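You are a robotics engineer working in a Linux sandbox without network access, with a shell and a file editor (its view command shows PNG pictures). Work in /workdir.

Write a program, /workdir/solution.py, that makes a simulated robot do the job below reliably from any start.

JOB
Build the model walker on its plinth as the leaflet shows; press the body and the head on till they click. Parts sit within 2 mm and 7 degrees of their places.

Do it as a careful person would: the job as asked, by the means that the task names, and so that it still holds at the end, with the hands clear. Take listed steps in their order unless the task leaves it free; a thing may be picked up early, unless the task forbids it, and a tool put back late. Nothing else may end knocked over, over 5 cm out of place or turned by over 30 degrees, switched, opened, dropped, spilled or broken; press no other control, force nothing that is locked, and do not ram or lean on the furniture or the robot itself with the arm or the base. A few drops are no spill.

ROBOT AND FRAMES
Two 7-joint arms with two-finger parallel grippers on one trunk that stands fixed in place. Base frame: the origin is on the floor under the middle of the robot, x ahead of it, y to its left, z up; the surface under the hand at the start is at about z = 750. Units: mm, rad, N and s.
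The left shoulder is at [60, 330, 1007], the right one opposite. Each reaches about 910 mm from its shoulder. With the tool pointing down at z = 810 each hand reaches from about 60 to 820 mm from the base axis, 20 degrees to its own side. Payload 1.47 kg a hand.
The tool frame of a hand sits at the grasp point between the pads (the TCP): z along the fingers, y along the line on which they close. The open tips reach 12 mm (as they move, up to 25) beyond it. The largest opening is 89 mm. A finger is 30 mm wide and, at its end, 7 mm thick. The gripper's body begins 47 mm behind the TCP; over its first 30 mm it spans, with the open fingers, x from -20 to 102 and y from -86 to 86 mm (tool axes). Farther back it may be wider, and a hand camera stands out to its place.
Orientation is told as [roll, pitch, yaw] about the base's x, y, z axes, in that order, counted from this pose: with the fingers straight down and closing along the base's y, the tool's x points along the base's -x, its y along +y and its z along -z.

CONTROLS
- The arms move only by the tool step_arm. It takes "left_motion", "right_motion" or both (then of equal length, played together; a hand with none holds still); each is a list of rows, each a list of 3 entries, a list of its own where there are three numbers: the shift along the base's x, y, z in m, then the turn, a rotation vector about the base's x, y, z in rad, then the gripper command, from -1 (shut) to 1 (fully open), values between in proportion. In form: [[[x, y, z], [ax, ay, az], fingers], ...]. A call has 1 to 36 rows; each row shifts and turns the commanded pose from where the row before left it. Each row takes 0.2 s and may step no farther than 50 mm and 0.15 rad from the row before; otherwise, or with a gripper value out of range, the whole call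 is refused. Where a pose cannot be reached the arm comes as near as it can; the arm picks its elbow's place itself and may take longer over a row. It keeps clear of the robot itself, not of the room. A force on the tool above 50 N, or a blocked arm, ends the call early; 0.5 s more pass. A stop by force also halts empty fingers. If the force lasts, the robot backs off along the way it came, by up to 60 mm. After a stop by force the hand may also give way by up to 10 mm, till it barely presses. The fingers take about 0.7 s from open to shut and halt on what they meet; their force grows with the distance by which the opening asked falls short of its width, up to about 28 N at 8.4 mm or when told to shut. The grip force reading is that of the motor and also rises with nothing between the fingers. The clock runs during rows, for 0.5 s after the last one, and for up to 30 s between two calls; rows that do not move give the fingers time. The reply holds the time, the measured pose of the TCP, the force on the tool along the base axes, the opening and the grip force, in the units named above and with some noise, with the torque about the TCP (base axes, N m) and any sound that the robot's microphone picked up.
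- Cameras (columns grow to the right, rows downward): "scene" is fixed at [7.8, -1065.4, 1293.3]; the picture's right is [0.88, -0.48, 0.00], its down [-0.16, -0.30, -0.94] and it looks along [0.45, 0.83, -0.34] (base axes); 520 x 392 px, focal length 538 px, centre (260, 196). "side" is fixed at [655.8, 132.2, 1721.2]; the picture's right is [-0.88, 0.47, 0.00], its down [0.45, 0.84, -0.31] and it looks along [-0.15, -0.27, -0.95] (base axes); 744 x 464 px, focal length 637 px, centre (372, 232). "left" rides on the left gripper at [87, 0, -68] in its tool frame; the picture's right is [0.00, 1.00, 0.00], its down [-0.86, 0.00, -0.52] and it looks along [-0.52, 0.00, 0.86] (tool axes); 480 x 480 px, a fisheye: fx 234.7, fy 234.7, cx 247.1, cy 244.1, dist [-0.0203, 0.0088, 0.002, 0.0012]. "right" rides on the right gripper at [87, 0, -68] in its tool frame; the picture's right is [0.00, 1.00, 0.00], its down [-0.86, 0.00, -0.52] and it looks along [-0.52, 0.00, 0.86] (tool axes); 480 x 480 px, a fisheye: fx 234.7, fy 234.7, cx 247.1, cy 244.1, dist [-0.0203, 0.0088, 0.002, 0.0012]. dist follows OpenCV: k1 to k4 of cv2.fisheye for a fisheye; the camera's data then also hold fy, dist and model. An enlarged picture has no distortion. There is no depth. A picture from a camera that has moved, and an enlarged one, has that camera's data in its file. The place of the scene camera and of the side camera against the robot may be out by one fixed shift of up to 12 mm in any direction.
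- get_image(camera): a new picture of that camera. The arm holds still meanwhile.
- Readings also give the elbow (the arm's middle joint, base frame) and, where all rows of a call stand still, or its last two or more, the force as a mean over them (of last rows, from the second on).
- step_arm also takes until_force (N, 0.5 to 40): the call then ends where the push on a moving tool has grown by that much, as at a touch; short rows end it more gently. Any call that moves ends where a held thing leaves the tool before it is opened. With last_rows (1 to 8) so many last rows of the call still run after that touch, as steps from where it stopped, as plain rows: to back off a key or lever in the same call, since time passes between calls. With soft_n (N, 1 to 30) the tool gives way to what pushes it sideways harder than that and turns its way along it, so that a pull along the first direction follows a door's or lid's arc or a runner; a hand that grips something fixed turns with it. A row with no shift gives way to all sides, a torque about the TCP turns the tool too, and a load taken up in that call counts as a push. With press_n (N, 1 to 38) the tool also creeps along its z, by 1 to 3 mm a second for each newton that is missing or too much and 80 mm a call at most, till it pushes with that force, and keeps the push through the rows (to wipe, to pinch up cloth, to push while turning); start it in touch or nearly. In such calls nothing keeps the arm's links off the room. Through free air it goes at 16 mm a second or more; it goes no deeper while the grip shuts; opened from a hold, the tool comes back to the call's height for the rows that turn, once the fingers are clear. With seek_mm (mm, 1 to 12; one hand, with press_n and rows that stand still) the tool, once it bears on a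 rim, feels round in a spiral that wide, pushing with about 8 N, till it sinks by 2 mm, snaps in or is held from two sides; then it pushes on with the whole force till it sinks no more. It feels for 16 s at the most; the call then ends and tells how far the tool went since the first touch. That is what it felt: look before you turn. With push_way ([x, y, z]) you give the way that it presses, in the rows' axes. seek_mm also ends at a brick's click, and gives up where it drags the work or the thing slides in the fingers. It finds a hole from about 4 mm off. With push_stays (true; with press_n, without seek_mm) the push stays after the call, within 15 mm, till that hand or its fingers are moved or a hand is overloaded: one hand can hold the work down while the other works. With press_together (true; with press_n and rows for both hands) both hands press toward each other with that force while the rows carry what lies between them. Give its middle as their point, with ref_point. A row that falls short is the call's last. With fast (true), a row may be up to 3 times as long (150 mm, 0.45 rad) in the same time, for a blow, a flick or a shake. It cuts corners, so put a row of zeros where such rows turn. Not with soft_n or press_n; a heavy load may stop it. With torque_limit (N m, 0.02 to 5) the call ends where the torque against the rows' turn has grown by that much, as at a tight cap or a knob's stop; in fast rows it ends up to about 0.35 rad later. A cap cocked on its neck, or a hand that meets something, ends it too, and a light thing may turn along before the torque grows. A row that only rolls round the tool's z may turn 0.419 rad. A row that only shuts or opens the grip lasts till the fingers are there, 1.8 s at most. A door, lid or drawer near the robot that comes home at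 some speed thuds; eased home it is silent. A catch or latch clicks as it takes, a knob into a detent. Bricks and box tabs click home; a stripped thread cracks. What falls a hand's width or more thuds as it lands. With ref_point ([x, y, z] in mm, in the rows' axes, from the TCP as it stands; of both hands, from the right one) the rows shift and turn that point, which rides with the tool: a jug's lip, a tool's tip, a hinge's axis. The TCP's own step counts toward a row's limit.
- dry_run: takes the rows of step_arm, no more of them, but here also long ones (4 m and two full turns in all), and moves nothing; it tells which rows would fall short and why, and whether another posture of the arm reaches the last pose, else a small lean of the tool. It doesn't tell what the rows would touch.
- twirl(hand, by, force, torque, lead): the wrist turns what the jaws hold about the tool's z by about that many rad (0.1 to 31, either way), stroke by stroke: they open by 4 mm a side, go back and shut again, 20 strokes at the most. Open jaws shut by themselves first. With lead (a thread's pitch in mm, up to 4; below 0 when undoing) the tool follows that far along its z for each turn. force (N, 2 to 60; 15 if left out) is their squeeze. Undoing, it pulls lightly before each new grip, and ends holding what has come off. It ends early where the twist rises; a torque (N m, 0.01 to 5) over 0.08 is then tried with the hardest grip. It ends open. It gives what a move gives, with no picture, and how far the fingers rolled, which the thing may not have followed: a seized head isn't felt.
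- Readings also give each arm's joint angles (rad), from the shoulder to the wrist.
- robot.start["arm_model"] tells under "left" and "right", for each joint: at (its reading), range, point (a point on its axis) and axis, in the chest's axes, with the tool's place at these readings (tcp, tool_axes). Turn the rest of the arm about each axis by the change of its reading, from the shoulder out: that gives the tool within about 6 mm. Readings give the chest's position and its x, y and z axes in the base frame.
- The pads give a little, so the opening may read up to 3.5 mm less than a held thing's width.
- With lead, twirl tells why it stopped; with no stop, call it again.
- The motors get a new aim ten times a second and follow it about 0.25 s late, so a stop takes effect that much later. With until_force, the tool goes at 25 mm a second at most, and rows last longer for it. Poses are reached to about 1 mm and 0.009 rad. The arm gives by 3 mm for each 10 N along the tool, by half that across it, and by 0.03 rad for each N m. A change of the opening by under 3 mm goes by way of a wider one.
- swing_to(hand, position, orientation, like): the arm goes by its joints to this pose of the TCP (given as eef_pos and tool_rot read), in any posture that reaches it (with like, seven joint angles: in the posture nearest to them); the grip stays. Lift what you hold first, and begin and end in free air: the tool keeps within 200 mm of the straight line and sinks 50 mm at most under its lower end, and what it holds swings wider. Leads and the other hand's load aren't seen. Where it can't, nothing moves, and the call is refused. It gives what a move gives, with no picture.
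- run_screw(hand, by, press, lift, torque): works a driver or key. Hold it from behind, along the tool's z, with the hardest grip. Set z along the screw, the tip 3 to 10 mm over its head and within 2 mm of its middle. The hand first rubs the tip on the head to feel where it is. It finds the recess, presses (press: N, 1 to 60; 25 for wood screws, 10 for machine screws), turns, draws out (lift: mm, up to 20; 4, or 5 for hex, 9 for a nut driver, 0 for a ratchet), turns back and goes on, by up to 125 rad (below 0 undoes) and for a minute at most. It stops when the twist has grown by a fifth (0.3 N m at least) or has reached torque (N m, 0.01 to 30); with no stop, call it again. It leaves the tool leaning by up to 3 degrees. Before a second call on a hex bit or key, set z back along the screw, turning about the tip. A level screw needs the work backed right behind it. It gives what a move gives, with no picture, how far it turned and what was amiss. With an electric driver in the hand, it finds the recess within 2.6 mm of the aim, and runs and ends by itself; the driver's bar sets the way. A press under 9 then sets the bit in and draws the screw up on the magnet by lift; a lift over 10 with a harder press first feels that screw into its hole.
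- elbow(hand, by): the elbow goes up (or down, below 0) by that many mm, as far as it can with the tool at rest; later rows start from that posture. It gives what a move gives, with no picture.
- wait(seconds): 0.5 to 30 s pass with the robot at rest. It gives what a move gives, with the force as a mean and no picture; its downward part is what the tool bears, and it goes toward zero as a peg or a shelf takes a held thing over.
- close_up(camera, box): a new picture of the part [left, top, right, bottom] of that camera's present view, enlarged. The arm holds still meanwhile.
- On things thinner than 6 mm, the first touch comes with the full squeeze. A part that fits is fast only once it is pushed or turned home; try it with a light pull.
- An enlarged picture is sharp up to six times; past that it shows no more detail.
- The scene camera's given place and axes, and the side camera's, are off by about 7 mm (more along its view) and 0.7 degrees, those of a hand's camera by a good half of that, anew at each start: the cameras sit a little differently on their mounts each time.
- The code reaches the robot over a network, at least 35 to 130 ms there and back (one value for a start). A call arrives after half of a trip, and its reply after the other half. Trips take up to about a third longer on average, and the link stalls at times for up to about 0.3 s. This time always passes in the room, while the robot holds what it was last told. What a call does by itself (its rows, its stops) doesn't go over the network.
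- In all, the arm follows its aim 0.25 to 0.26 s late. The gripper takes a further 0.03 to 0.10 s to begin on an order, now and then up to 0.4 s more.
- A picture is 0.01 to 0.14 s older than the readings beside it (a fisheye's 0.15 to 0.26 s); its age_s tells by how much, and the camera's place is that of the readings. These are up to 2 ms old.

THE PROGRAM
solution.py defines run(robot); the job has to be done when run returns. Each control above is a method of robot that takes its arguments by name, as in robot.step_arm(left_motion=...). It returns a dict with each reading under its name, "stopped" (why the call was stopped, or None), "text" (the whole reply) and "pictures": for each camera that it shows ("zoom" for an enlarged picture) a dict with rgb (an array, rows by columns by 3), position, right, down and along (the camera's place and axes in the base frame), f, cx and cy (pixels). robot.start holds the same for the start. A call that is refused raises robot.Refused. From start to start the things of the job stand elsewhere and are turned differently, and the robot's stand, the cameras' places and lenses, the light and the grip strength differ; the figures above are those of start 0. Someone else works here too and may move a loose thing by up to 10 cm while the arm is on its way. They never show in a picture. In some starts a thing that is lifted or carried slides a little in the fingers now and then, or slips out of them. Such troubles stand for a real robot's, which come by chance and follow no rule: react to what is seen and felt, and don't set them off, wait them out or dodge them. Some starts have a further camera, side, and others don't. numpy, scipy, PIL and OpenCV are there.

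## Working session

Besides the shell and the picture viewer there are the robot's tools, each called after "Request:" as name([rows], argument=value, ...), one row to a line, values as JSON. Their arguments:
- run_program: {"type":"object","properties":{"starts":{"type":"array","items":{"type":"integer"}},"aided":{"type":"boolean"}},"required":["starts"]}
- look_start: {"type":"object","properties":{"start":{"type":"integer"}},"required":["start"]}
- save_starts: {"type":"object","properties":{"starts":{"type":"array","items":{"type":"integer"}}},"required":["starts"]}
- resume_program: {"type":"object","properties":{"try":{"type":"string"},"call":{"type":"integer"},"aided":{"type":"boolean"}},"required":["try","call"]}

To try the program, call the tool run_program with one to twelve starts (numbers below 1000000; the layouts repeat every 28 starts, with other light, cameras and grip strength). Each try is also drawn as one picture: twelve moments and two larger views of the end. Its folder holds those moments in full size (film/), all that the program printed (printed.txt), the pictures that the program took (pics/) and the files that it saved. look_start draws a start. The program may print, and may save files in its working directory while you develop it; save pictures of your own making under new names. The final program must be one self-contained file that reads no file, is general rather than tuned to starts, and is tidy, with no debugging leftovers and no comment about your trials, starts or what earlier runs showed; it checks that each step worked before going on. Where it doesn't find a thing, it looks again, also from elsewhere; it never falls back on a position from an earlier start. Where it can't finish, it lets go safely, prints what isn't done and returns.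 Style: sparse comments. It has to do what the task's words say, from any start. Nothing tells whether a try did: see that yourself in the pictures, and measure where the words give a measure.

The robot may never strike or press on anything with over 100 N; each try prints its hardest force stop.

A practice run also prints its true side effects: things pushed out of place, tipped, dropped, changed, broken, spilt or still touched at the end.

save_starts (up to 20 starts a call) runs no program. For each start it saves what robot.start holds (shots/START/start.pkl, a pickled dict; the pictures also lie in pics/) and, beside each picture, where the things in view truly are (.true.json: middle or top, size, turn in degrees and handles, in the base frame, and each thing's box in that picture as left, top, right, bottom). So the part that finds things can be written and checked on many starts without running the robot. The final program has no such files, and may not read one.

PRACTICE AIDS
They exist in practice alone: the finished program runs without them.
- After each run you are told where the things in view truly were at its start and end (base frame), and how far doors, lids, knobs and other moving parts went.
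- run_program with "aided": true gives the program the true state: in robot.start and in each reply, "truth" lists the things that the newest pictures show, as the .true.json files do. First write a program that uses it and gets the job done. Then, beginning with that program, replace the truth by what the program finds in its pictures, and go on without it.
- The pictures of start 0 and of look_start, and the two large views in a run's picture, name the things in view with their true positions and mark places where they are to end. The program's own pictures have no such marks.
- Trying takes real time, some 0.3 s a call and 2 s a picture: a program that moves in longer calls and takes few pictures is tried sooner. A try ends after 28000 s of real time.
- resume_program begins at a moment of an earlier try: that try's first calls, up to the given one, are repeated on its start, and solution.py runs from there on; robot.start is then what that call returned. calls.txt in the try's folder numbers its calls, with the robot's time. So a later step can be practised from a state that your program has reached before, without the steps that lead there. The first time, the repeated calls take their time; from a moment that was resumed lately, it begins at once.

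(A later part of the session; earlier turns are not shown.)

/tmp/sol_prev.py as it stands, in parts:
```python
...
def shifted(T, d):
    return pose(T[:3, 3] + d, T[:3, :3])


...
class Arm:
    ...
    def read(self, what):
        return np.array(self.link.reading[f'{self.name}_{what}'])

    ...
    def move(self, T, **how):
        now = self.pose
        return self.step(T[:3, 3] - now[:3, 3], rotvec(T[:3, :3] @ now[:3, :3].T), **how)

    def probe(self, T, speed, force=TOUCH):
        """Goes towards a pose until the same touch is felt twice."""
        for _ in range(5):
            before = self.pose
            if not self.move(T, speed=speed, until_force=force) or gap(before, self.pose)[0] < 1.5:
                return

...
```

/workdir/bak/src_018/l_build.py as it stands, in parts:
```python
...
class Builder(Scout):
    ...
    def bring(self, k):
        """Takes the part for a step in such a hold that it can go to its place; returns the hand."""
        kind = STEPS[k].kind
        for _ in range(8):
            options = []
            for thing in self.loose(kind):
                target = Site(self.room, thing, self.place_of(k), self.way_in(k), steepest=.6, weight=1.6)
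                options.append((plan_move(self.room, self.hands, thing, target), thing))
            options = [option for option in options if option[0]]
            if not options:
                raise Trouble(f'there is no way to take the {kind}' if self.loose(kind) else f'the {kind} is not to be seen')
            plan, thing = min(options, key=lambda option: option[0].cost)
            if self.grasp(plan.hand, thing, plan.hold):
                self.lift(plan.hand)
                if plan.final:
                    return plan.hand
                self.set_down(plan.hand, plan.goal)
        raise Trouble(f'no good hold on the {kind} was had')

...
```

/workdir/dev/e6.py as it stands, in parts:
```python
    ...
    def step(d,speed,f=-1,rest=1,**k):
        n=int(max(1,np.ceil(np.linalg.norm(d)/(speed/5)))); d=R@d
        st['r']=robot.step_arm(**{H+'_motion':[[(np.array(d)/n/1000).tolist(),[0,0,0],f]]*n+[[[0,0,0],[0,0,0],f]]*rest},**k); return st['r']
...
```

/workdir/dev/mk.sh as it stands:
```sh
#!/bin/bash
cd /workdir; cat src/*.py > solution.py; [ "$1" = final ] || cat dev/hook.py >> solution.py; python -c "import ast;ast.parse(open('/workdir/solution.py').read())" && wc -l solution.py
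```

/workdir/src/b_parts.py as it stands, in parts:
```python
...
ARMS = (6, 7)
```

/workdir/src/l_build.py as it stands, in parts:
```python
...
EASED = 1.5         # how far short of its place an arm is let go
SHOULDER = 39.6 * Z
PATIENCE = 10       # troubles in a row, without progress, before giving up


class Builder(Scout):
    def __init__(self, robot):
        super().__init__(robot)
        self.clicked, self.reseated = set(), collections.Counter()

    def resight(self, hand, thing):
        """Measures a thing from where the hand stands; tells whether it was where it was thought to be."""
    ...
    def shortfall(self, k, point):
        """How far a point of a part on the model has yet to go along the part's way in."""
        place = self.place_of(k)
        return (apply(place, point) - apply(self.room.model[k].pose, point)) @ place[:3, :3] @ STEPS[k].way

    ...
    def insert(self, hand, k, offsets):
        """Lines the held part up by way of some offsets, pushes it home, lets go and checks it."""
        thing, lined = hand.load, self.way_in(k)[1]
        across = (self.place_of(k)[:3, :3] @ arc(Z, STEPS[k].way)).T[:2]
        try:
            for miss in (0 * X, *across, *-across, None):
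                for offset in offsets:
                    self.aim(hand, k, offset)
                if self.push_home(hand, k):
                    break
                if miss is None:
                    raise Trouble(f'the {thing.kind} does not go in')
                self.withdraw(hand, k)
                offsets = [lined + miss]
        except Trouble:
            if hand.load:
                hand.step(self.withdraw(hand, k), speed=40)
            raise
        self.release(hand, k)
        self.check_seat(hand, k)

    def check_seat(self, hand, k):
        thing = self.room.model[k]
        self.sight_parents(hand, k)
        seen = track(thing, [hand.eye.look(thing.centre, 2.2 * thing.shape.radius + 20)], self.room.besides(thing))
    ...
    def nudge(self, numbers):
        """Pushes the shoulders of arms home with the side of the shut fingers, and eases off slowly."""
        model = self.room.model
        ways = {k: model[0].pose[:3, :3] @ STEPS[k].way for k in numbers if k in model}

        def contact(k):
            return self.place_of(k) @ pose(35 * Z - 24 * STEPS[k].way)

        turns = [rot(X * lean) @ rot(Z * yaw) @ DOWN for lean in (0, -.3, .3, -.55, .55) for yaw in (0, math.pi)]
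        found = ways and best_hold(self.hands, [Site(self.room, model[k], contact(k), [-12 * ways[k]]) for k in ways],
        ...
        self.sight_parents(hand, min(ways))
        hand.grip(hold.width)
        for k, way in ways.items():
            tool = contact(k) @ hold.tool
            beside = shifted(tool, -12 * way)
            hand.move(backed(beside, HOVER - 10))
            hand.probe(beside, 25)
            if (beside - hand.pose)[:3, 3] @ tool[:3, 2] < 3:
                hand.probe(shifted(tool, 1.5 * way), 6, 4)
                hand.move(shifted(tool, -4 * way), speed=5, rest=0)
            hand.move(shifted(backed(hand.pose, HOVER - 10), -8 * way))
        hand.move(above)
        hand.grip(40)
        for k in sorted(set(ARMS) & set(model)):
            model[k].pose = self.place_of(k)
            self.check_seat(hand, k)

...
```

```bash
cd /workdir && cat src/c_arm.py src/j_hand.py; cat dev/e7.py dev/e7_code.py
```

```text
# ---------------------------------------------------------------- arms

DOWN = np.diag([-1., 1., -1.])
WIDEST = 89
TOUCH = 5           # N
STRETCH = 636       # the longest usable span from shoulder to wrist


class Trouble(Exception):
    """A step did not work; it is tried afresh."""


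class NoWay(Trouble):
    """An arm cannot get to a pose."""


def tip_reach(width):
    """How far the finger tips stand beyond the TCP at an opening."""
    return math.sqrt(55 ** 2 - (width / 2 - 9.5) ** 2) - 30.5


@functools.lru_cache(256)
def hand_boxes(width, squeeze=None):
    """Boxes (low and high corners, tool frame) round a gripper that closes from width to squeeze."""
    inner, outer = (squeeze or width) / 2, width / 2
    front, back = max(tip_reach(2 * inner), tip_reach(width)), tip_reach(width)
    finger = [[(-15.5, inner, back - 40), (15.5, outer + 7.5, front)],
              [(-8, inner + 7, back - 45), (8, outer + 13.5, front - 9)],
              [(-16, inner, back - 62), (16, outer + 28, front - 40)],
              [(-16, 0, back - 90), (16, outer + 42, front - 62)]]
    body = [[(-24, -52, -77), (24, 52, -47)], [(-42, -57, -190), (42, 57, -75)],
            [(-56, -21, -123), (-28, 21, -80)], [(30, -15, -143), (93, 15, -82)],
            [(67, -20, -108), (113, 20, -57)], [(-65, -65, -310), (65, 65, -190)]]
    return np.sort(np.concatenate([finger, np.multiply(finger, (1, -1, 1)), body]), axis=1)


def box_corners(boxes):
    return boxes[:, box((0, 1), (0, 1), (0, 1)).astype(int), range(3)].reshape(-1, 3)


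def box_distances(boxes, points):
    """For each box, about how near the nearest of the points is."""
    return np.max([np.maximum(boxes[:, :1, k] - points[:, k], points[:, k] - boxes[:, 1:, k])
                   for k in range(3)], axis=0).min(1)


class Link:
    """The line to the robot; keeps the latest readings and what was heard."""

    def __init__(self, robot):
        self.robot, self.reading, self.heard = robot, robot.start, []

    def call(self, control, **args):
        try:
            reply = getattr(self.robot, control)(**args)
        except self.robot.Refused as refusal:
            raise NoWay(f'{control} was refused: {refusal}') from None
        if 'left_eef_pos' in reply:
            self.reading = reply
        if reply.get('heard'):
            self.heard.append(str(reply['heard']))
        return reply


class Arm:
    def __init__(self, link, name):
        self.link, self.name = link, name
        start = link.robot.start
        model = start['arm_model'][name]
        chest = pose(start['chest position'], np.array(start['chest axes']).T)
        self.axes, self.points = np.array(model['axis']) @ chest[:3, :3].T, apply(chest, model['point'])
        self.zero, self.limits = np.array(model['at']), np.array(model['range'])
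        self.tool = chest @ pose(model['tcp'], np.array(model['tool_axes']).T)
        self.shoulder = self.points[0]
        self.side = np.sign(self.shoulder[1])
        self.fingers = 1.

    def read(self, what):
        return np.array(self.link.reading[f'{self.name}_{what}'])

    @property
    def pose(self):
        return pose(self.read('eef_pos'), Rotation.from_euler('xyz', self.read('tool_rot')).as_matrix() @ DOWN)

    @property
    def opening(self):
        return float(np.clip(self.read('opening'), 0, WIDEST))

    def forward(self, joints):
        """The tool's pose at these joint angles, with each joint's axis and place."""
        R, p, axes, points = np.eye(3), np.zeros(3), [], []
        for axis, point, turn in zip(self.axes, self.points, joints - self.zero):
            axes.append(R @ axis)
            points.append(R @ point + p)
            R = R @ rot(axis * turn)
            p = points[-1] - R @ point
        return pose(p, R) @ self.tool, np.array(axes), np.array(points)

    def solve(self, T, seed=None, spare=.2):
        """Joint angles, elbow up, that bring the tool to T; None where it is out of reach."""
        flange = apply(T, (0, 0, -247)) - self.shoulder
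        if not 200 < np.linalg.norm(flange) < STRETCH + 76 or (flange + self.shoulder)[1] * self.side < -220:
            return None
        if seed is None:
            q = np.array([math.atan2(flange[1], flange[0]) * self.axes[0, 2], .2, 0, 1.5, 0, 1.3, 0])
            now, axes, _ = self.forward(q)
            q[6] = rotvec(arc(T[:3, 2], now[:3, 2]) @ T[:3, :3] @ now[:3, :3].T) @ axes[6]
        else:
            q = np.array(seed)
        free = [0, 1, 3, 4, 5, 6]
        for _ in range(25):
            now, axes, points = self.forward(q)
            miss = np.r_[(T[:3, 3] - now[:3, 3]) / 300, rotvec(T[:3, :3] @ now[:3, :3].T)]
            if np.abs(miss).max() < 1e-3:
                break
            J = np.c_[np.cross(axes, now[:3, 3] - points) / 300, axes][free]
            step = np.linalg.solve(J @ J.T + 1e-3 * np.eye(6), J @ miss)
            q[free] += step / max(1, np.abs(step).max() / .5)
        else:
            return None
        if seed is None:
            q[6] = wrap(q[6])
        inside = (q > self.limits[:, 0] + spare).all() and (q < self.limits[:, 1] - spare).all()
        easy = np.linalg.norm(points[4] - self.shoulder) < STRETCH and q[0] < 1.15 and q[3] < 2.7 and abs(q[4]) < 2.2
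        return q if inside and easy else None

    def swing(self, joints, splits=2):
        """Goes to these joint angles; in halves, if the robot finds no way at once."""
        T = self.forward(joints)[0]
        try:
            reply = self.link.call('swing_to', hand=self.name, position=T[:3, 3].tolist(), like=joints.tolist(),
                                   orientation=Rotation.from_matrix(T[:3, :3] @ DOWN).as_euler('xyz').tolist())
        except NoWay:
            if not splits:
                raise
            self.swing((self.read('joint angles') + joints) / 2, splits - 1)
            self.swing(joints, splits - 1)
        else:
            if reply['stopped']:
                raise Trouble(f'the swing was stopped: {reply["stopped"]}')

    def step(self, shift, turn=np.zeros(3), speed=100, rest=1, **feel):
        """Shifts and turns the tool evenly; tells whether it was stopped on the way."""
        n = int(max(1, np.ceil(np.linalg.norm(shift) / (speed / 5)), np.ceil(np.linalg.norm(turn) / .1)))
        rows = [[(np.asarray(shift) / n / 1000).tolist(), (turn / n).tolist(), self.fingers]] * n
        rows += [[[0, 0, 0], [0, 0, 0], self.fingers]] * rest
        for i in range(0, len(rows), 36):
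            if self.link.call('step_arm', **{f'{self.name}_motion': rows[i:i + 36]}, **feel)['stopped']:
                return True
        return False

    def move(self, T, **how):
        now = self.pose
        return self.step(T[:3, 3] - now[:3, 3], rotvec(T[:3, :3] @ now[:3, :3].T), **how)

    def probe(self, T, speed, force=TOUCH):
        """Goes towards a pose until the same touch is felt twice."""
        for _ in range(5):
            before = self.pose
            if not self.move(T, speed=speed, until_force=force) or gap(before, self.pose)[0] < 1.5:
                return

    def press(self, way, depth, force):
        """Pushes on by some depth, or up to a force, and takes the push off again."""
        before = self.pose
        if not self.step(way * depth, speed=6, until_force=force):
            self.step(way * ((self.pose - before)[:3, 3] @ way - depth), speed=10)

    def grip(self, width):
        fingers = float(np.clip(2 * width / WIDEST - 1, -1, 1))
        if fingers != self.fingers:
            self.fingers = fingers
            self.step(np.zeros(3), rest=0)


# ---------------------------------------------------------------- hands

# Where the left hand stands to look over the table, or to wait: x, y, z and yaw. The right one mirrors it.
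STATIONS = [(560, 345, 1125, -1.57), (420, 260, 1090, -.9), (620, 290, 1080, -2.2)]
PARKED = (420, 500, 1090, -1.57)
HEADROOM = 88       # above the table, over any loose part


class Hand(Arm):
    def __init__(self, link, name, room):
        super().__init__(link, name)
        self.room, self.eye = room, Eye(self)
        self.load, self.hold = None, None
        self.rng = np.random.default_rng(0)

    def station(self, x, y, z, yaw):
        return pose((x, y * self.side, z), rot(Z * yaw * self.side) @ rot(-Y * .17) @ DOWN)

    def boxes(self):
        boxes = hand_boxes(round(self.opening))
        if self.load:
            corners = apply(inv(self.hold.tool), self.load.shape.hull)
            boxes = np.vstack([boxes, [[corners.min(0), corners.max(0)]]])
        return boxes

    def check_load(self):
        """Keeps track of what is held; it is trouble if that has gone."""
        if self.load:
            self.load.pose = self.pose @ inv(self.hold.tool)
            if self.opening < min(9, self.hold.width - 5):
                kind, self.load = self.load.kind, None
                raise Trouble(f'the {kind} has left the fingers')

    def raised(self, T, rise):
        """Joint angles for a pose lifted, and drawn in as far as the reach demands."""
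        inward = unit((self.shoulder - T[:3, 3]) * (1, 1, 0))
        return next((q for pull in range(0, 200, 20)
                     if (q := self.solve(shifted(T, rise * Z + pull * inward))) is not None), None)

    def route(self, T, narrow):
        """Joint angles to pass through on a clear way to a pose, which may be as tight as its ends for some distance."""
        ends, boxes = (self.pose, T), self.boxes()
        corners, spare = box_corners(boxes), [self.room.clearance(end, boxes) - 1.5 for end in ends]

        def clear(a, b):
            count = 3 + int(np.abs((b - a) * (40, 40, 30, 30, 15, 20, 8)).max())
            for joints in np.linspace(a, b, count):
                tool = self.forward(joints)[0]
                away = [np.linalg.norm(apply(tool, corners) - apply(end, corners), axis=1).min() for end in ends]
                afar = min(np.linalg.norm((tool - end)[:2, 3]) for end in ends) > 60
                if afar and apply(tool, corners)[:, 2].min() < self.room.table + HEADROOM:
                    return False
                if self.room.clearance(tool, boxes) < min(22, *(s + .12 * max(0, d - narrow) for s, d in zip(spare, away))):
                    return False
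            return True

        start, goal = self.read('joint angles'), self.solve(T)
        if goal is None:
            raise NoWay('a pose is out of reach')
        rises = (45, 90, 140, 200, 270)
        leaving, coming = ([q] + [via for rise in rises if (via := self.raised(end, rise)) is not None and clear(q, via)]
                           for q, end in zip((start, goal), ends))
        for i, j in sorted(itertools.product(range(len(leaving)), range(len(coming))), key=sum):
            if clear(leaving[i], coming[j]):
                return [leaving[i]] * (i > 0) + [coming[j]] * (j > 0) + [goal]
        return None

    def back_out(self):
        """Leaves a tight place in a straight line, in the direction that gains the most room."""
        boxes, now = self.boxes(), self.pose

        def ease(way):
            rooms = [self.room.clearance(shifted(now, way * d), boxes) for d in (5, 12, 22, 35, 50)]
            return min(rooms) + .1 * sum(rooms)

        ways = [Z, -now[:3, 2], *unit(sphere(30)[:12]), unit((self.shoulder - now[:3, 3]) * (1, 1, 0))]
        self.probe(shifted(now, 50 * max(ways, key=ease)), 25)

    def travel(self, T):
        far, turn = gap(self.pose, T)
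        if far < 3 and turn < .03:
            return
        try:
            way = self.route(T, 0) or self.route(T, 70)
            if not way:
                self.back_out()
                way = self.route(T, 0) or self.route(T, 70)
            if not way:
                raise NoWay('there is no clear way')
            for joints in way:
                self.swing(joints)
        finally:
            self.check_load()

    def settle(self, T, way):
        """Goes straight to a nearby pose. The joints move in small jumps, so it steers by the mean of several stops."""
        goal = self.pose[:3, 3]
        for n, short in enumerate((3, 2, 1, 0), 1):
            now, before, goal = self.pose, goal, T[:3, 3] - short * way
            shift = goal - before + (before - now[:3, 3]) / n
            stopped = self.step(shift, rotvec(T[:3, :3] @ now[:3, :3].T) / n, speed=60, rest=2)
            self.check_load()
            if stopped:
                raise Trouble('the hand met something')

    def vantages(self, point, near, far, steep=.5, count=250):
        """Free poses from which the camera sees a point, each with the camera's place."""
        mount, boxes, rng = self.eye.mount, self.boxes(), self.rng
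        corners = box_corners(boxes)
        for _ in range(count):
            R = rot(np.r_[rng.normal(0, .3, 2), 0]) @ rot(Z * rng.uniform(-math.pi, math.pi)) @ DOWN
            way = R @ mount[:3, :3] @ unit([rng.uniform(-.4, .4), rng.uniform(-.5, .05), 1])
            origin = point - way * rng.uniform(near, far)
            T = pose(origin - R @ mount[:3, 3], R)
            if (way[2] < -steep and apply(T, corners)[:, 2].min() > self.room.table + 125
                    and self.room.clearance(T, boxes) > 29 and self.solve(T) is not None):
                yield T, origin

def run(robot):
    _G['log']=open('log.txt','w')
    def raw(d,speed,f=-1,rest=1,**k):
        n=int(max(1,np.ceil(np.linalg.norm(d)/(speed/5))))
        return robot.step_arm(left_motion=[[(np.array(d)/n/1000).tolist(),[0,0,0],f]]*n+[[[0,0,0],[0,0,0],f]]*rest,**k)
    raw([0,0,-13],8,until_force=5); z0=raw([0,0,-6.5],8,until_force=5)['left_eef_pos'][2]
    r=raw([0,0,-11.7],6,until_force=20); raw([0,0,11.7-(z0-r['left_eef_pos'][2])],10); raw([0,0,0],10,f=-.23,rest=0); raw([0,0,70],30,f=-.23)
    D=_pk.load(open('/workdir/dev/res76.pkl','rb')); P={h:robot.get_image(camera=h) for h in('left','right')}
    robot.start.update({k:v for k,v in P['right'].items() if k!='pictures'}); robot.start['pictures']={h:P[h]['pictures'][h] for h in P}
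    B=Builder(robot); room=B.room
    for h in B.hands: h.eye.error,h.eye.zoom,h.eye.doubt,h.eye.balance=D['eyes'][h.name]
    B.hands[0].fingers=-.23
    room.model={k:Thing(STEPS[k].kind,D['plinth']@pose(STEPS[k].place)) for k in range(9)}; B.clicked={4,8}
    b,l,room.bare,_=_pk.load(open('/workdir/dev/cache/b_027_start76.pkl','rb')); room.board,room.leaflet=Thing('board',b),Thing('leaflet',l); room.table=b[2,3]; room.fixtures=[room.board,Thing('stand',l)]
    R=D['plinth'][:3,:3]
    def show(tag=''):
        t=robot.get_image(camera='scene')['truth']; T={x['name']:x for x in (t if isinstance(t,list) else t['things'])}; b=T['walker body']; f=lambda v:','.join('%.0f'%x for x in v)
        print(tag,'%.0f'%B.link.reading['t'],'B %s t%d'%(f((np.array(b['centre'])-D['plinth'][:3,3])@R),b['tilt']),*['%s %s t%d'%(k[0],f((np.array(T[k]['centre'])-b['centre'])@R),T[k]['tilt']) for k in('claw arm','drill arm') if k in T])
    def mis(hand):
        out=[]
        for k in ARMS:
            B.check_seat(hand,k); out.append(_mis(B,k))
        print('%.0f'%B.link.reading['t'],*out)
    try: exec(open('/workdir/dev/e7_code.py').read(),dict(globals(),**locals()))
    except Exception: print(_tb.format_exc()[-700:])
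hand=B.hands[0]; model=room.model
def go(k,variant,hand=hand,model=model,B=B,R=R):
    way=R@STEPS[k].way
    Q=[Q for Q in (DOWN,rot(Z*math.pi)@DOWN) if hand.solve(B.place_of(4)@pose(60*Z,Q)) is not None][0]; H=pose(-tip_reach(6)*Q[:,2],Q)
    contact=lambda k:B.place_of(k)@pose(35*Z-24*STEPS[k].way)
    above=backed(pose(middle_of([contact(j)[:3,3] for j in ARMS]),contact(6)[:3,:3])@H,80)
    hand.travel(above); hand.grip(6); tool=contact(k)@H; beside=shifted(tool,-12*way); log=[]
    if variant is not None:
        hand.move(backed(beside,60)); hand.probe(beside,25)
        if variant>1:
            hand.probe(shifted(tool,variant*way),6,4)
        else:
            hand.move(shifted(tool,-4.5*way),speed=10,rest=2)
            for _ in range(14):
                if (hand.pose-tool)[:3,3]@way>variant: break
                hand.step(.5*way,rest=1)
        log=(hand.pose-tool)[:3,3]@way
        hand.move(shifted(tool,-4*way),speed=5,rest=0)
        hand.move(shifted(backed(hand.pose,60),-8*way)); hand.move(above)
    hand.grip(40)
    for j in ARMS: model[j].pose=B.place_of(j); B.check_seat(hand,j)
    return log,[B.shortfall(j,SHOULDER) for j in ARMS]
_,p=go(6,None); n=0; vs=[-1.2,-.4,-2]
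for trial in range(34):
    k=6+int(np.argmax(p))
    if max(p)<2.2: k=6+trial%2; v=2.5
    else: v=vs[n%3]; n+=1
    at,q=go(k,v); print('%.1f k%d at %.1f: own %.1f>%.1f other %.1f>%.1f'%(v,k,at,p[k-6],q[k-6],p[7-k],q[7-k])); p=q
```

```bash
cd /workdir && cat src/k_survey.py; cat dev/hook.py; cat dev/brief.sh
```

```text
# ---------------------------------------------------------------- looking round

def stage(numbers):
    """The name of the shape that some of the leaflet's parts make together."""
    name = 'plinth' + ''.join(str(k) for k in sorted(numbers) if k)
    if name not in SHAPES:
        SHAPES[name] = Shape([(colour, solid + STEPS[k].place) for k in numbers
                              for colour, solid in zip(SHAPES[STEPS[k].kind].colours, SHAPES[STEPS[k].kind].solids)], 2.5)
    return name


def sure(thing):
    return bool(thing) and credible(thing) and all(thing.merit > rival.merit + 240 for rival in thing.rivals)


def shown(thing, glances, others):
    patches = [Patch(view, thing.centre, thing.shape.radius, 2, others) for view in glances]
    gain, area = np.sum([patch.score(thing.shape, thing.pose) for patch in patches], axis=0)
    return gain >= -.15 * area


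class Scout:
    """Finds the plinth and the parts, and tells how the model stands."""

    def __init__(self, robot):
        self.link, self.room = Link(robot), Room()
        self.hands = [Hand(self.link, name, self.room) for name in ('left', 'right')]

    def use(self, hand):
        for other in self.hands:
            if other is not hand:
                other.travel(other.station(*PARKED))
        return hand

    def glances(self, station):
        for hand in sorted(self.hands, key=lambda hand: hand.pose[1, 3] * hand.side):
            hand.travel(hand.station(*station))
            if hand.opening < WIDEST - 4 and not hand.load:
                hand.grip(WIDEST)
        return [hand.eye.glance() for hand in self.hands]

    def looks(self, points, size):
        """Enlarged pictures from where the hands stand, the nearer first."""
        point = middle_of(points)
        able = [hand for hand in self.hands if hand.eye.sees(hand.pose, point, 10, hand.opening)]
        return sorted((hand.eye.look(points, size) for hand in able), key=lambda view: np.linalg.norm(view.origin - point))

    def look_from(self, options, appeal, points, size):
        """An enlarged picture from the most appealing vantage that can be reached."""
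        for hand, T, _ in sorted(options, key=lambda option: -appeal(*option))[:5]:
            try:
                self.use(hand).travel(T)
            except NoWay:
                continue
            return hand.eye.look(points, size)
        raise Trouble('there is no place to look from')

    def look_afresh(self, points, size, views, hands=None, others=()):
        """An enlarged picture from a side that earlier views do not show."""
        point = middle_of(points)

        def appeal(hand, T, origin):
            hidden = any(np.isfinite(paint(t.shape, t.pose, origin, point + sphere(9) * size / 8)[1]).any() for t in others)
            return (min([angle(origin - point, view.origin - point) for view in views] + [1.3]) - hidden
                    - np.linalg.norm(origin - point) / 400 - .15 * (gap(hand.pose, hand.station(*PARKED))[0] < 50))

        def options(*span):
            return [(hand, *vantage) for hand in hands or self.hands for vantage in hand.vantages(point, *span)]

        return self.look_from(options(190, 300) or options(300, 600, .4), appeal, points, size)

    def look_round(self, hand, thing):
        """A picture of a thing with the camera turned as unlike its earlier ones as may be."""
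        earlier, point = [view for view in thing.views if view.eye is hand.eye], thing.centre

        def appeal(hand, T, origin):
            unlike = [gap(T, view.tool)[1] + angle(origin - point, view.origin - point) for view in earlier]
            return min(unlike, default=0) - np.linalg.norm(origin - point) / 300

        def options(*span):
            return [(hand, *vantage) for vantage in hand.vantages(point, *span)]

        return self.look_from(options(230, 420, .5, 400) or options(400, 700, .35, 800), appeal, point, 2.6 * thing.shape.radius)

    def learn_cameras(self):
        """Takes the cameras' colour cast from the table, and how they sit from the plinth seen from all round."""
        for hand in self.hands:
            hand.eye = Eye(hand)
        for station in STATIONS:
            views = self.glances(station)
            for view in views:
                balance_colours(view)
            self.room.find_sheets(views)
            for spot in self.room.spots(views, colours=(CLAY,), size=24)[:3]:
                views = self.looks(spot, 220)
                found = (recognise(['plinth'], spot, [view], (), lambda shape, T: 1) for view in views)
                plinth = next(filter(sure, found), None)
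                if plinth:
                    plinth.views = views
                    for hand in self.hands:
                        for _ in range(4):
                            plinth.views.append(self.look_round(hand, plinth))
                    calibrate([plinth])
                    calibrate([plinth])
                    if judge(plinth).agreement[0] > .65 and max(hand.eye.doubt for hand in self.hands) < 1.5:
                        self.room.model = {0: plinth}
                        return
                    raise Trouble('the pictures of the plinth do not agree')
        raise Trouble('the plinth is not to be seen')

    def missing(self):
        wanted = collections.Counter(step.kind for step in STEPS[1:])
        return list(wanted - collections.Counter(thing.kind for thing in self.room.things))

    def survey(self):
        """Brings what is known of the table up to date."""
        room = self.room
        for station in STATIONS:
            views = self.glances(station)
            if station is STATIONS[0]:
                room.find_sheets(views)
            room.loose = [thing for thing in room.loose if shown(thing, views, room.besides(thing))]
            found = self.find_model(views)
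            if found:
                self.find_parts(views)
                if self.missing() and len(room.model) > 1:
                    self.inspect()
                if not self.missing():
                    return
        if not found:
            raise Trouble('the plinth is not to be seen')

    def find_model(self, glances):
        """Finds the plinth and checks what stands on it."""
        room, before = self.room, self.room.model
        if before and self.review(self.looks(*self.extent())):
            return True
        numbers, room.model = sorted(before) or [0], {}
        for spot in room.spots(glances, room.loose, (CLAY,), 24)[:3]:
            views = self.looks(spot + Z * 40 * (len(numbers) > 1), 280)
            for count in range(len(numbers), 0, -1) if views else ():
                kind = stage(numbers[:count])
                found = recognise([kind], spot + Z * (SHAPES[kind].centre[2] - 17), views, room.besides(), room.likelihood)
                if sure(found):
                    room.model = {k: Thing(STEPS[k].kind, found.pose @ pose(STEPS[k].place)) for k in numbers}
                    return self.review(views)
        room.model = before
        return False

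    def extent(self):
        """The corners of the model, with the parts that may come next, and a margin to look at round them."""
        model = self.room.model
        corners = [SHAPES[step.kind].hull + step.place for step in STEPS if set(step.parents) <= set(model)]
        return apply(model[0].pose, np.vstack(corners)), 30

    def inspect(self):
        """Looks the model over from near by."""
        views = []
        for _ in range(3):
            views.append(self.look_afresh(*self.extent(), views))
        if not self.review(views):
            raise Trouble('the plinth is not where it was')

    def review(self, views):
        """Measures the model from the bottom up and keeps the parts that are on it; false if the plinth has gone."""
        model, proven, likely = self.room.model, set(), set()
        for k, step in enumerate(STEPS if views else ()):
            new = k not in model
            if not all(p in model for p in step.parents) or new and step.kind not in self.missing():
                continue
            thing = Thing(step.kind, self.place_of(k) if k else model[0].pose)
            model[k] = thing
            seen = track(thing, views, self.room.besides(thing))
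            far, turn = gap(seen.pose, thing.pose, thing.shape.centre)
            if confirmed(seen) and (not k or far < step.travel + 1 and turn < .3):
                thing.pose = seen.pose
                proven.add(k)
            elif not k:
                break
            elif new:
                del model[k]
            elif seen.area < 250 and shown(thing, views, self.room.besides(thing)) or unmoved(thing, seen):
                likely.add(k)
        if not proven:
            return False
        for k in sorted(model, reverse=True):
            proven.update(STEPS[k].parents if k in proven else ())
        for k in sorted(set(model) - proven):
            if k not in likely or not all(p in model for p in STEPS[k].parents):
                del model[k]
        return True

    def place_of(self, k):
        """Where a part belongs, going by the parts that carry it."""
        model = self.room.model
        places = [model[p].pose @ pose(np.subtract(STEPS[k].place, STEPS[p].place)) for p in STEPS[k].parents]
        turn = model[0].pose[:3, :3] if len(places) > 1 else places[0][:3, :3]
        return pose(np.mean([T[:3, 3] for T in places], axis=0), turn)

    def find_parts(self, glances):
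        """Looks at every spot that may be a part, on the table and then on the model."""
        room, doubtful, tried = self.room, [], []
        for rise in (0, 22, 65, 110):
            for _ in range(4 if rise else 16):
                if not self.missing() or len(doubtful) > len(self.missing()) + 3:
                    break
                fresh = [spot for spot in room.spots(glances, room.things, rise=rise)
                         if all(np.linalg.norm(spot - old) > 25 for old in tried)
                         and (not rise or np.linalg.norm((spot - room.model[0].centre)[:2]) < 80)]
                if not fresh:
                    break
                tried.append(fresh[0])
                views = self.looks(fresh[0], 150)
                thing = views and recognise(list(PARTS), fresh[0], views, room.besides(), room.likelihood)
                if sure(thing) and len(views) > 1 and thing.kind in self.missing() and thing.agreement[0] > .7:
                    room.loose.append(thing)
                elif thing and min(thing.agreement) > .2:
                    doubtful.append(thing)
        for thing in sorted(doubtful, key=lambda t: -sum(t.agreement)):
            self.settle_doubt(thing.centre, thing.views)

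    def settle_doubt(self, point, views):
        """Looks at a spot from more sides until it is plain which part lies there, if any."""
        room = self.room
        for extra in range(4):
            if not self.missing() or any(np.linalg.norm(t.centre - point) < 18 for t in room.things):
                return
            if extra:
                try:
                    views = [self.look_afresh(point, 115, views, others=room.besides())] + views
                except Trouble:
                    return
            thing = recognise(self.missing(), point, views, room.besides(), room.likelihood)
            if not thing or thing.agreement[0] < .3 or thing.agreement[1] < .2:
                return
            point = thing.centre
            if len(views) > 1 and (sure(thing) or extra == 3 and credible(thing)):
                room.loose.append(thing)

# ---- development logging (not part of the final program)
import pickle as _pk, time as _tm, traceback as _tb
_NAME={'display plinth':'plinth','walker leg':'leg','walker hip block':'hip','walker body':'body','engine pack':'engine','claw arm':'claw','drill arm':'drill','walker head':'head'}
_G=dict(B=None,views=[],fits=[],depth=0,log=None,ncall=0,truth={})
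def _log(*a):
    B=_G['B']; print('%5.0f c%-3d'%(B.link.reading['t'] if B else 0,_G['ncall']),'  '*_G['depth'],*a,file=_G['log'],flush=True)
def _f(v,n=1): return '['+' '.join('%.*f'%(n,x) for x in v)+']'
_vi=View.__init__
def _vinit(s,eye,picture,tool,opening):
    _vi(s,eye,picture,tool,opening); s.n=len(_G['views']); s.truth=_G.get('last',[])
    _G['views'].append(dict(hand=eye.arm.name,tool=tool,opening=opening,truth=s.truth,call=_G['ncall']))
View.__init__=_vinit
_lc=Link.call
def _call(s,c,**k):
    _G['ncall']+=1
    if s.reading['t']>1700: raise KeyboardInterrupt
    try: r=_lc(s,c,**k)
    except Trouble as e:
        if c=='swing_to': _log('REFUSED',k['hand'],'from',_f(s.reading[k['hand']+'_eef_pos'],0),_f(s.reading[k['hand']+'_joint angles'],2),'to',_f(k['position'],0),_f(k['like'],2))
        raise
    if c=='swing_to':
        d=np.array(r[k['hand']+'_joint angles'])-k['like']
        if np.abs(d).max()>.3: _log('POSTURE',k['hand'],_f(k['like'],2),_f(d,2))
    t=r.get('truth'); 
    if t is not None:
        _G['last']=t if isinstance(t,list) else t['things']
    if c=='step_arm' and ('until_force' in k or r['stopped'] or r.get('heard')):
        h='left' if 'left_motion' in k else 'right'
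        _log('step',_f(np.sum([x[0] for x in k[h+'_motion']],0)*1000),'uf',k.get('until_force'),'->',_f(r[h+'_eef_pos']),'F',_f(r[h+'_wrist_force']),'op',r[h+'_opening'],(r['stopped'] or '')[:60],r.get('heard') or '')
    elif r.get('stopped') or r.get('heard'): _log(c,'STOPPED/HEARD',r.get('stopped'),r.get('heard'))
    return r
Link.call=_call
def _err(t):
    c=[x for x in t.views[0].truth if _NAME.get(x['name'])==t.kind]
    if not c: return ''
    x=min(c,key=lambda x:np.linalg.norm(t.centre-x['centre']))
    return 'err %s yaw %.1f tilt %.1f/%d'%(_f(t.centre-x['centre']),np.degrees(wrap(math.atan2(t.pose[1,0],t.pose[0,0])-np.radians(x['yaw']))),np.degrees(tilt(t.pose)),x['tilt'])
def _wrapfit(name):
    f=globals()[name]
    def g(*a,**k):
        t0=_tm.process_time(); T0=a[0].pose if name=='track' else None; t=f(*a,**k); views,others=(a[1],a[2]) if name=='track' else (a[2],a[3])
        _G['fits'].append(dict(name=name,arg=a[0].kind if name=='track' else list(a[0]),T0=T0 if name=='track' else a[1],kind=t and t.kind,T=t and t.pose,views=[v.n for v in views],others=[(o.kind,o.pose) for o in others],slack=a[3] if name=='track' and len(a)>3 else None,
            eyes={v.eye.arm.name:(v.eye.error,v.eye.zoom,v.eye.doubt,v.eye.balance) for v in views}))
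        _log('#%d %s'%(len(_G['fits'])-1,name[:5]),*((t.kind,_f(t.centre,0),'ag %d/%d'%(t.agreement[0]*100,t.agreement[1]*100),'' if credible(t) else 'DOUBT',('moved %.1f/%.1f'%(gap(T0,t.pose,t.shape.centre)[0],np.degrees(gap(T0,t.pose)[1]))) if T0 is not None else 'riv %s'%([int(t.merit-r.merit) for r in t.rivals[:1]]),_err(t)) if t else ('none',)),'v',[v.n for v in views],'%.1fs'%(_tm.process_time()-t0))
        return t
    globals()[name]=g
for _n in ('track','recognise'): _wrapfit(_n)
def _wrap(cls,name,before=None,after=None):
    f=getattr(cls,name)
    def g(s,*a,**k):
        _log(name,before(s,*a) if before else ''); _G['depth']+=1
        try:
            r=f(s,*a,**k)
            if after: _log('=>',after(s,r,*a))
            return r
        finally: _G['depth']-=1
    setattr(cls,name,g)
_wrap(Builder,'learn_cameras',None,lambda s,r:[(_f(h.eye.error[:3,3]),round(float(h.eye.zoom),4),round(float(h.eye.doubt),2)) for h in s.hands])
_wrap(Builder,'survey',None,lambda s,r:'missing %s built %s'%(s.missing(),sorted(s.room.model)))
_wrap(Builder,'grasp',lambda s,h,t,hold:'%s %s w%.1f slant %d tip %s flaw %.2f'%(h.name,t.kind,hold.width,np.degrees(slant(t.pose@hold.tool)),_f(apply(hold.tool,(0,0,tip_reach(hold.width))),0),hold.flaw),lambda s,r,h,*a:'%s op %.1f'%(r,h.opening))
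_wrap(Builder,'set_down',lambda s,h,g:'%s tilt %d slant %d'%(_f(g[:3,3],0),np.degrees(tilt(g)),np.degrees(slant(g@h.hold.tool))))
_wrap(Builder,'nudge',lambda s,k:k); _wrap(Builder,'put_away'); _wrap(Builder,'inspect'); _wrap(Builder,'reseat',lambda s,k:k); _wrap(Hand,'back_out'); _wrap(Builder,'withdraw')
_co=Builder.carry_on
def _carry(s):
    _G['nt']=_G.get('nt',0)+1
    if _G['nt']>_G.get('maxt',9): raise KeyboardInterrupt
    try: _co(s)
    except Trouble: raise
    except Exception: _log(_tb.format_exc()); raise
Builder.carry_on=_carry
_wrap(Builder,'attach',lambda s,k:'%d %s'%(k,STEPS[k].kind))
def _mis(s,k):
    m=s.room.model; o=offset(s.place_of(k),m[k].pose,m[k].shape); return _f(m[0].pose[:3,:3].T@o[:3])+' %.1f deg'%np.degrees(np.linalg.norm(o[3:]))
_wrap(Builder,'check_seat',None,lambda s,r,h,k:_mis(s,k)+(' sh %.1f'%s.shortfall(k,SHOULDER) if k in ARMS else '')); _wrap(Builder,'arm_lost',None,lambda s,r,h:r)
_wrap(Builder,'push_home',lambda s,h,k:_f(s.room.model[0].pose[:3,:3].T@(h.pose@inv(h.hold.tool)-s.place_of(k))[:3,3]),lambda s,r,h,k:'%s %s'%(r,_f(s.room.model[0].pose[:3,:3].T@(h.pose@inv(h.hold.tool)-s.place_of(k))[:3,3])))
_wrap(Builder,'review',None,lambda s,r,v:'%s '%r+' '.join('%d:%s'%(k,_mis(s,k)) for k in sorted(s.room.model) if k and all(p in s.room.model for p in STEPS[k].parents)))
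_ti=Trouble.__init__
def _tinit(s,*a): _ti(s,*a); _G['log'] and _log('TROUBLE',*a)
Trouble.__init__=_tinit
_bi=Builder.__init__
def _binit(s,robot):
    import os
    if os.path.exists('/workdir/dev/resume.pkl'):
        D=_pk.load(open('/workdir/dev/resume.pkl','rb')); P={h:robot.get_image(camera=h) for h in('left','right')}
        robot.start.update({k:v for k,v in P['right'].items() if k!='pictures'}); robot.start['pictures']={h:P[h]['pictures'][h] for h in P}
        _G['views']+=[dict(hand=h,tool=np.eye(4),opening=0,truth=[],call=0) for h in P]
    _bi(s,robot); _G['B']=s
    if os.path.exists('/workdir/dev/resume.pkl'):
        for h in s.hands: h.eye.error,h.eye.zoom,h.eye.doubt,h.eye.balance=D['eyes'][h.name]
        s.room.model={k:Thing(STEPS[k].kind,D['plinth']@pose(STEPS[k].place)) for k in range(D['n'])}; s.clicked={k for k in (4,8) if k<D['n']}
Builder.__init__=_binit
_run=run
def run(robot):
    _G['log']=open('log.txt','w'); t0=_tm.process_time()
    try: _run(robot)
    except KeyboardInterrupt: print('dev stop')
    except Exception: _log(_tb.format_exc()); print(_tb.format_exc()[-600:])
    finally:
        _log('end cpu %.0f'%(_tm.process_time()-t0)); _pk.dump(dict(views=_G['views'],fits=_G['fits']),open('dev.pkl','wb'))
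#!/bin/bash
# brief.sh RUN [from to]: log without the routine lines
awk -v a=${2:-0} -v b=${3:-99999} '$1>=a && $1<=b' /workdir/runs/$1/log.txt | grep -v "step \[" | sed -E 's/ +/ /g; s/ v \[([0-9, ]*)\] [0-9.]+s/ v\1/' | cut -c1-${W:-150}
```

```bash
cd /workdir && cp -r src bak/src_046 && python - <<'E'
import re
p='src/l_build.py'; s=open(p).read()
s=s.replace("""SHOULDER = 39.6 * Z
""","""SHOULDER = 39.6 * Z
SNUG = 2.05         # the shortfall, as seen at its shoulder, of an arm that is right home
""")
s=s.replace("""        self.clicked, self.reseated = set(), collections.Counter()
""","""        self.clicked, self.reseated = set(), collections.Counter()
        self.stop_short = dict.fromkeys(ARMS, 2.1)
""")
s=s.replace('''        """Pushes the shoulders of arms home with the side of the shut fingers, and eases off slowly."""''',
'''        """Pushes the shoulders of arms home with the side of the shut fingers, no deeper than it takes."""''')
s=s.replace("""                hand.probe(shifted(tool, 1.5 * way), 6, 4)
                hand.move(shifted(tool, -4 * way), speed=5, rest=0)
""","""                hand.probe(shifted(tool, -4.5 * way), 10, 4)
                for _ in range(14):
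                    if (tool - hand.pose)[:3, 3] @ way < self.stop_short[k] or hand.step(.5 * way, until_force=4):
                        break
                hand.move(shifted(tool, -4 * way), speed=5, rest=0)
""")
s=s.replace("""            self.check_seat(hand, k)

    def snug_arms(self):""","""            self.check_seat(hand, k)
        for k in ways:
            self.stop_short[k] += .2 if self.shortfall(k, SHOULDER) < SNUG else -.5

    def snug_arms(self):""")
s=s.replace("""        for _ in range(5):
            self.nudge([k for k in ARMS if k in self.room.model and self.shortfall(k, SHOULDER) > 2.05])""",
"""        for _ in range(8):
            self.nudge([k for k in ARMS if k in self.room.model and self.shortfall(k, SHOULDER) > SNUG])""")
open(p,'w').write(s)
E
grep -n "stop_short\|SNUG" src/l_build.py; cat runs/046*/printed.txt | head -50
```

```text
9:SNUG = 2.05         # the shortfall, as seen at its shoulder, of an arm that is right home
17:        self.stop_short = dict.fromkeys(ARMS, 2.1)
384:                    if (tool - hand.pose)[:3, 3] @ way < self.stop_short[k] or hand.step(.5 * way, until_force=4):
394:            self.stop_short[k] += .2 if self.shortfall(k, SHOULDER) < SNUG else -.5
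399:            self.nudge([k for k in ARMS if k in self.room.model and self.shortfall(k, SHOULDER) > SNUG])
-1.2 k7 at -0.8: own 3.5>1.5 other 2.6>2.8
-0.4 k6 at -0.2: own 2.8>1.6 other 1.5>2.6
-2.0 k7 at -1.9: own 2.6>1.5 other 1.6>1.6
2.5 k7 at 2.9: own 1.5>1.4 other 1.6>2.8
-1.2 k6 at -0.9: own 2.8>1.7 other 1.4>2.6
-0.4 k7 at -0.2: own 2.6>1.5 other 1.7>2.3
-2.0 k6 at -2.0: own 2.3>1.6 other 1.5>1.6
2.5 k7 at 1.6: own 1.6>2.5 other 1.6>2.6
-1.2 k6 at -0.6: own 2.6>1.6 other 2.5>2.6
-0.4 k7 at 0.1: own 2.6>1.5 other 1.6>2.1
2.5 k6 at 3.1: own 2.1>0.1 other 1.5>2.7
-2.0 k7 at -0.6: own 2.7>1.4 other 0.1>0.4
2.5 k6 at 1.4: own 0.4>0.1 other 1.4>2.6
-1.2 k7 at -0.9: own 2.6>1.4 other 0.1>0.4
2.5 k6 at 2.4: own 0.4>1.5 other 1.4>2.6
-0.4 k7 at 0.2: own 2.6>0.1 other 1.5>2.1
2.5 k6 at 1.3: own 2.1>1.9 other 0.1>3.3
-2.0 k7 at -1.6: own 3.3>1.3 other 1.9>2.2
-1.2 k6 at -1.2: own 2.2>1.5 other 1.3>1.7
2.5 k7 at 1.3: own 1.7>1.5 other 1.5>1.9
2.5 k6 at 3.1: own 1.9>1.5 other 1.5>2.7
-0.4 k7 at 0.0: own 2.7>1.5 other 1.5>1.8
2.5 k6 at 3.5: own 1.8>2.6 other 1.5>2.6
-2.0 k7 at -2.0: own 2.6>1.9 other 2.6>2.9
-1.2 k6 at -0.1: own 2.9>1.6 other 1.9>2.7
-0.4 k7 at -0.1: own 2.7>1.4 other 1.6>2.1
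2.5 k6 at 3.1: own 2.1>1.6 other 1.4>2.6
-2.0 k7 at -1.7: own 2.6>1.5 other 1.6>1.8
2.5 k6 at 4.2: own 1.8>1.7 other 1.5>2.7
-1.2 k7 at -0.8: own 2.7>1.4 other 1.7>1.9
2.5 k6 at 1.0: own 1.9>0.5 other 1.4>2.7
-0.4 k7 at 0.4: own 2.7>1.5 other 0.5>2.9
-2.0 k6 at -0.8: own 2.9>1.6 other 1.5>2.5
-1.2 k7 at -0.4: own 2.5>1.4 other 1.6>2.6
```

```bash
cd /workdir && python - <<'E'
p='src/l_build.py'; s=open(p).read()
s=s.replace("""                    if (tool - hand.pose)[:3, 3] @ way < self.stop_short[k] or hand.step(.5 * way, until_force=4):
                        break
""","""                    if (tool - hand.pose)[:3, 3] @ way > self.stop_short[k]:
                        hand.step(.5 * way)
""")
open(p,'w').write(s)
E
ls dev/resume.pkl 2>/dev/null; dev/mk.sh; cat dev/score.py
```

```text
2288 solution.py
"""score.py RUN...: true end state of each part in the plinth's frame, from the last truths the hook saw (aided) or from pasted text"""
import sys,re,numpy as np
C={'leg':(0,-5.1,33.7),'hip':(0,-2,15.55),'body':(0,-.15,26.15),'engine':(0,.2,23.6),'claw':(5.55,-12.6,25.3),'drill':(-5.55,-14.15,24.95),'head':(0,-.6,10.65)}
P={'leg':[(-15,0,18),(15,0,18)],'hip':[(0,0,76.3)],'body':[(0,1,97.35)],'engine':[(0,29.2,103.35)],'claw':[(-34,0,88.25)],'drill':[(34,0,88.25)],'head':[(0,.5,141.55)]}
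def score(line):
    T=[(n.strip(),np.array(eval(c)),float(y)) for n,c,y in re.findall(r'([a-z ]+) middle (\[[^\]]*\]), turned (-?[\d.]+)',line)]
    _,c0,y0=[t for t in T if 'plinth' in t[0]][0]; a=np.radians(y0); R=np.array([[np.cos(a),-np.sin(a),0],[np.sin(a),np.cos(a),0],[0,0,1]]); o=c0-[0,0,16.1]; out=[]
    for n,c,y in T:
        k=[k for k in C if k in n]
        if k:
            d=min((R.T@(c-o)-np.add(p,C[k[0]]) for p in P[k[0]]),key=np.linalg.norm); out.append('%s(%.1f %.1f %.1f|%d)'%(k[0],*d,(y-y0+180)%360-180))
    return ' '.join(out)
if __name__=='__main__':
    for l in sys.stdin:
        if 'middle' in l: print(score(l))
```

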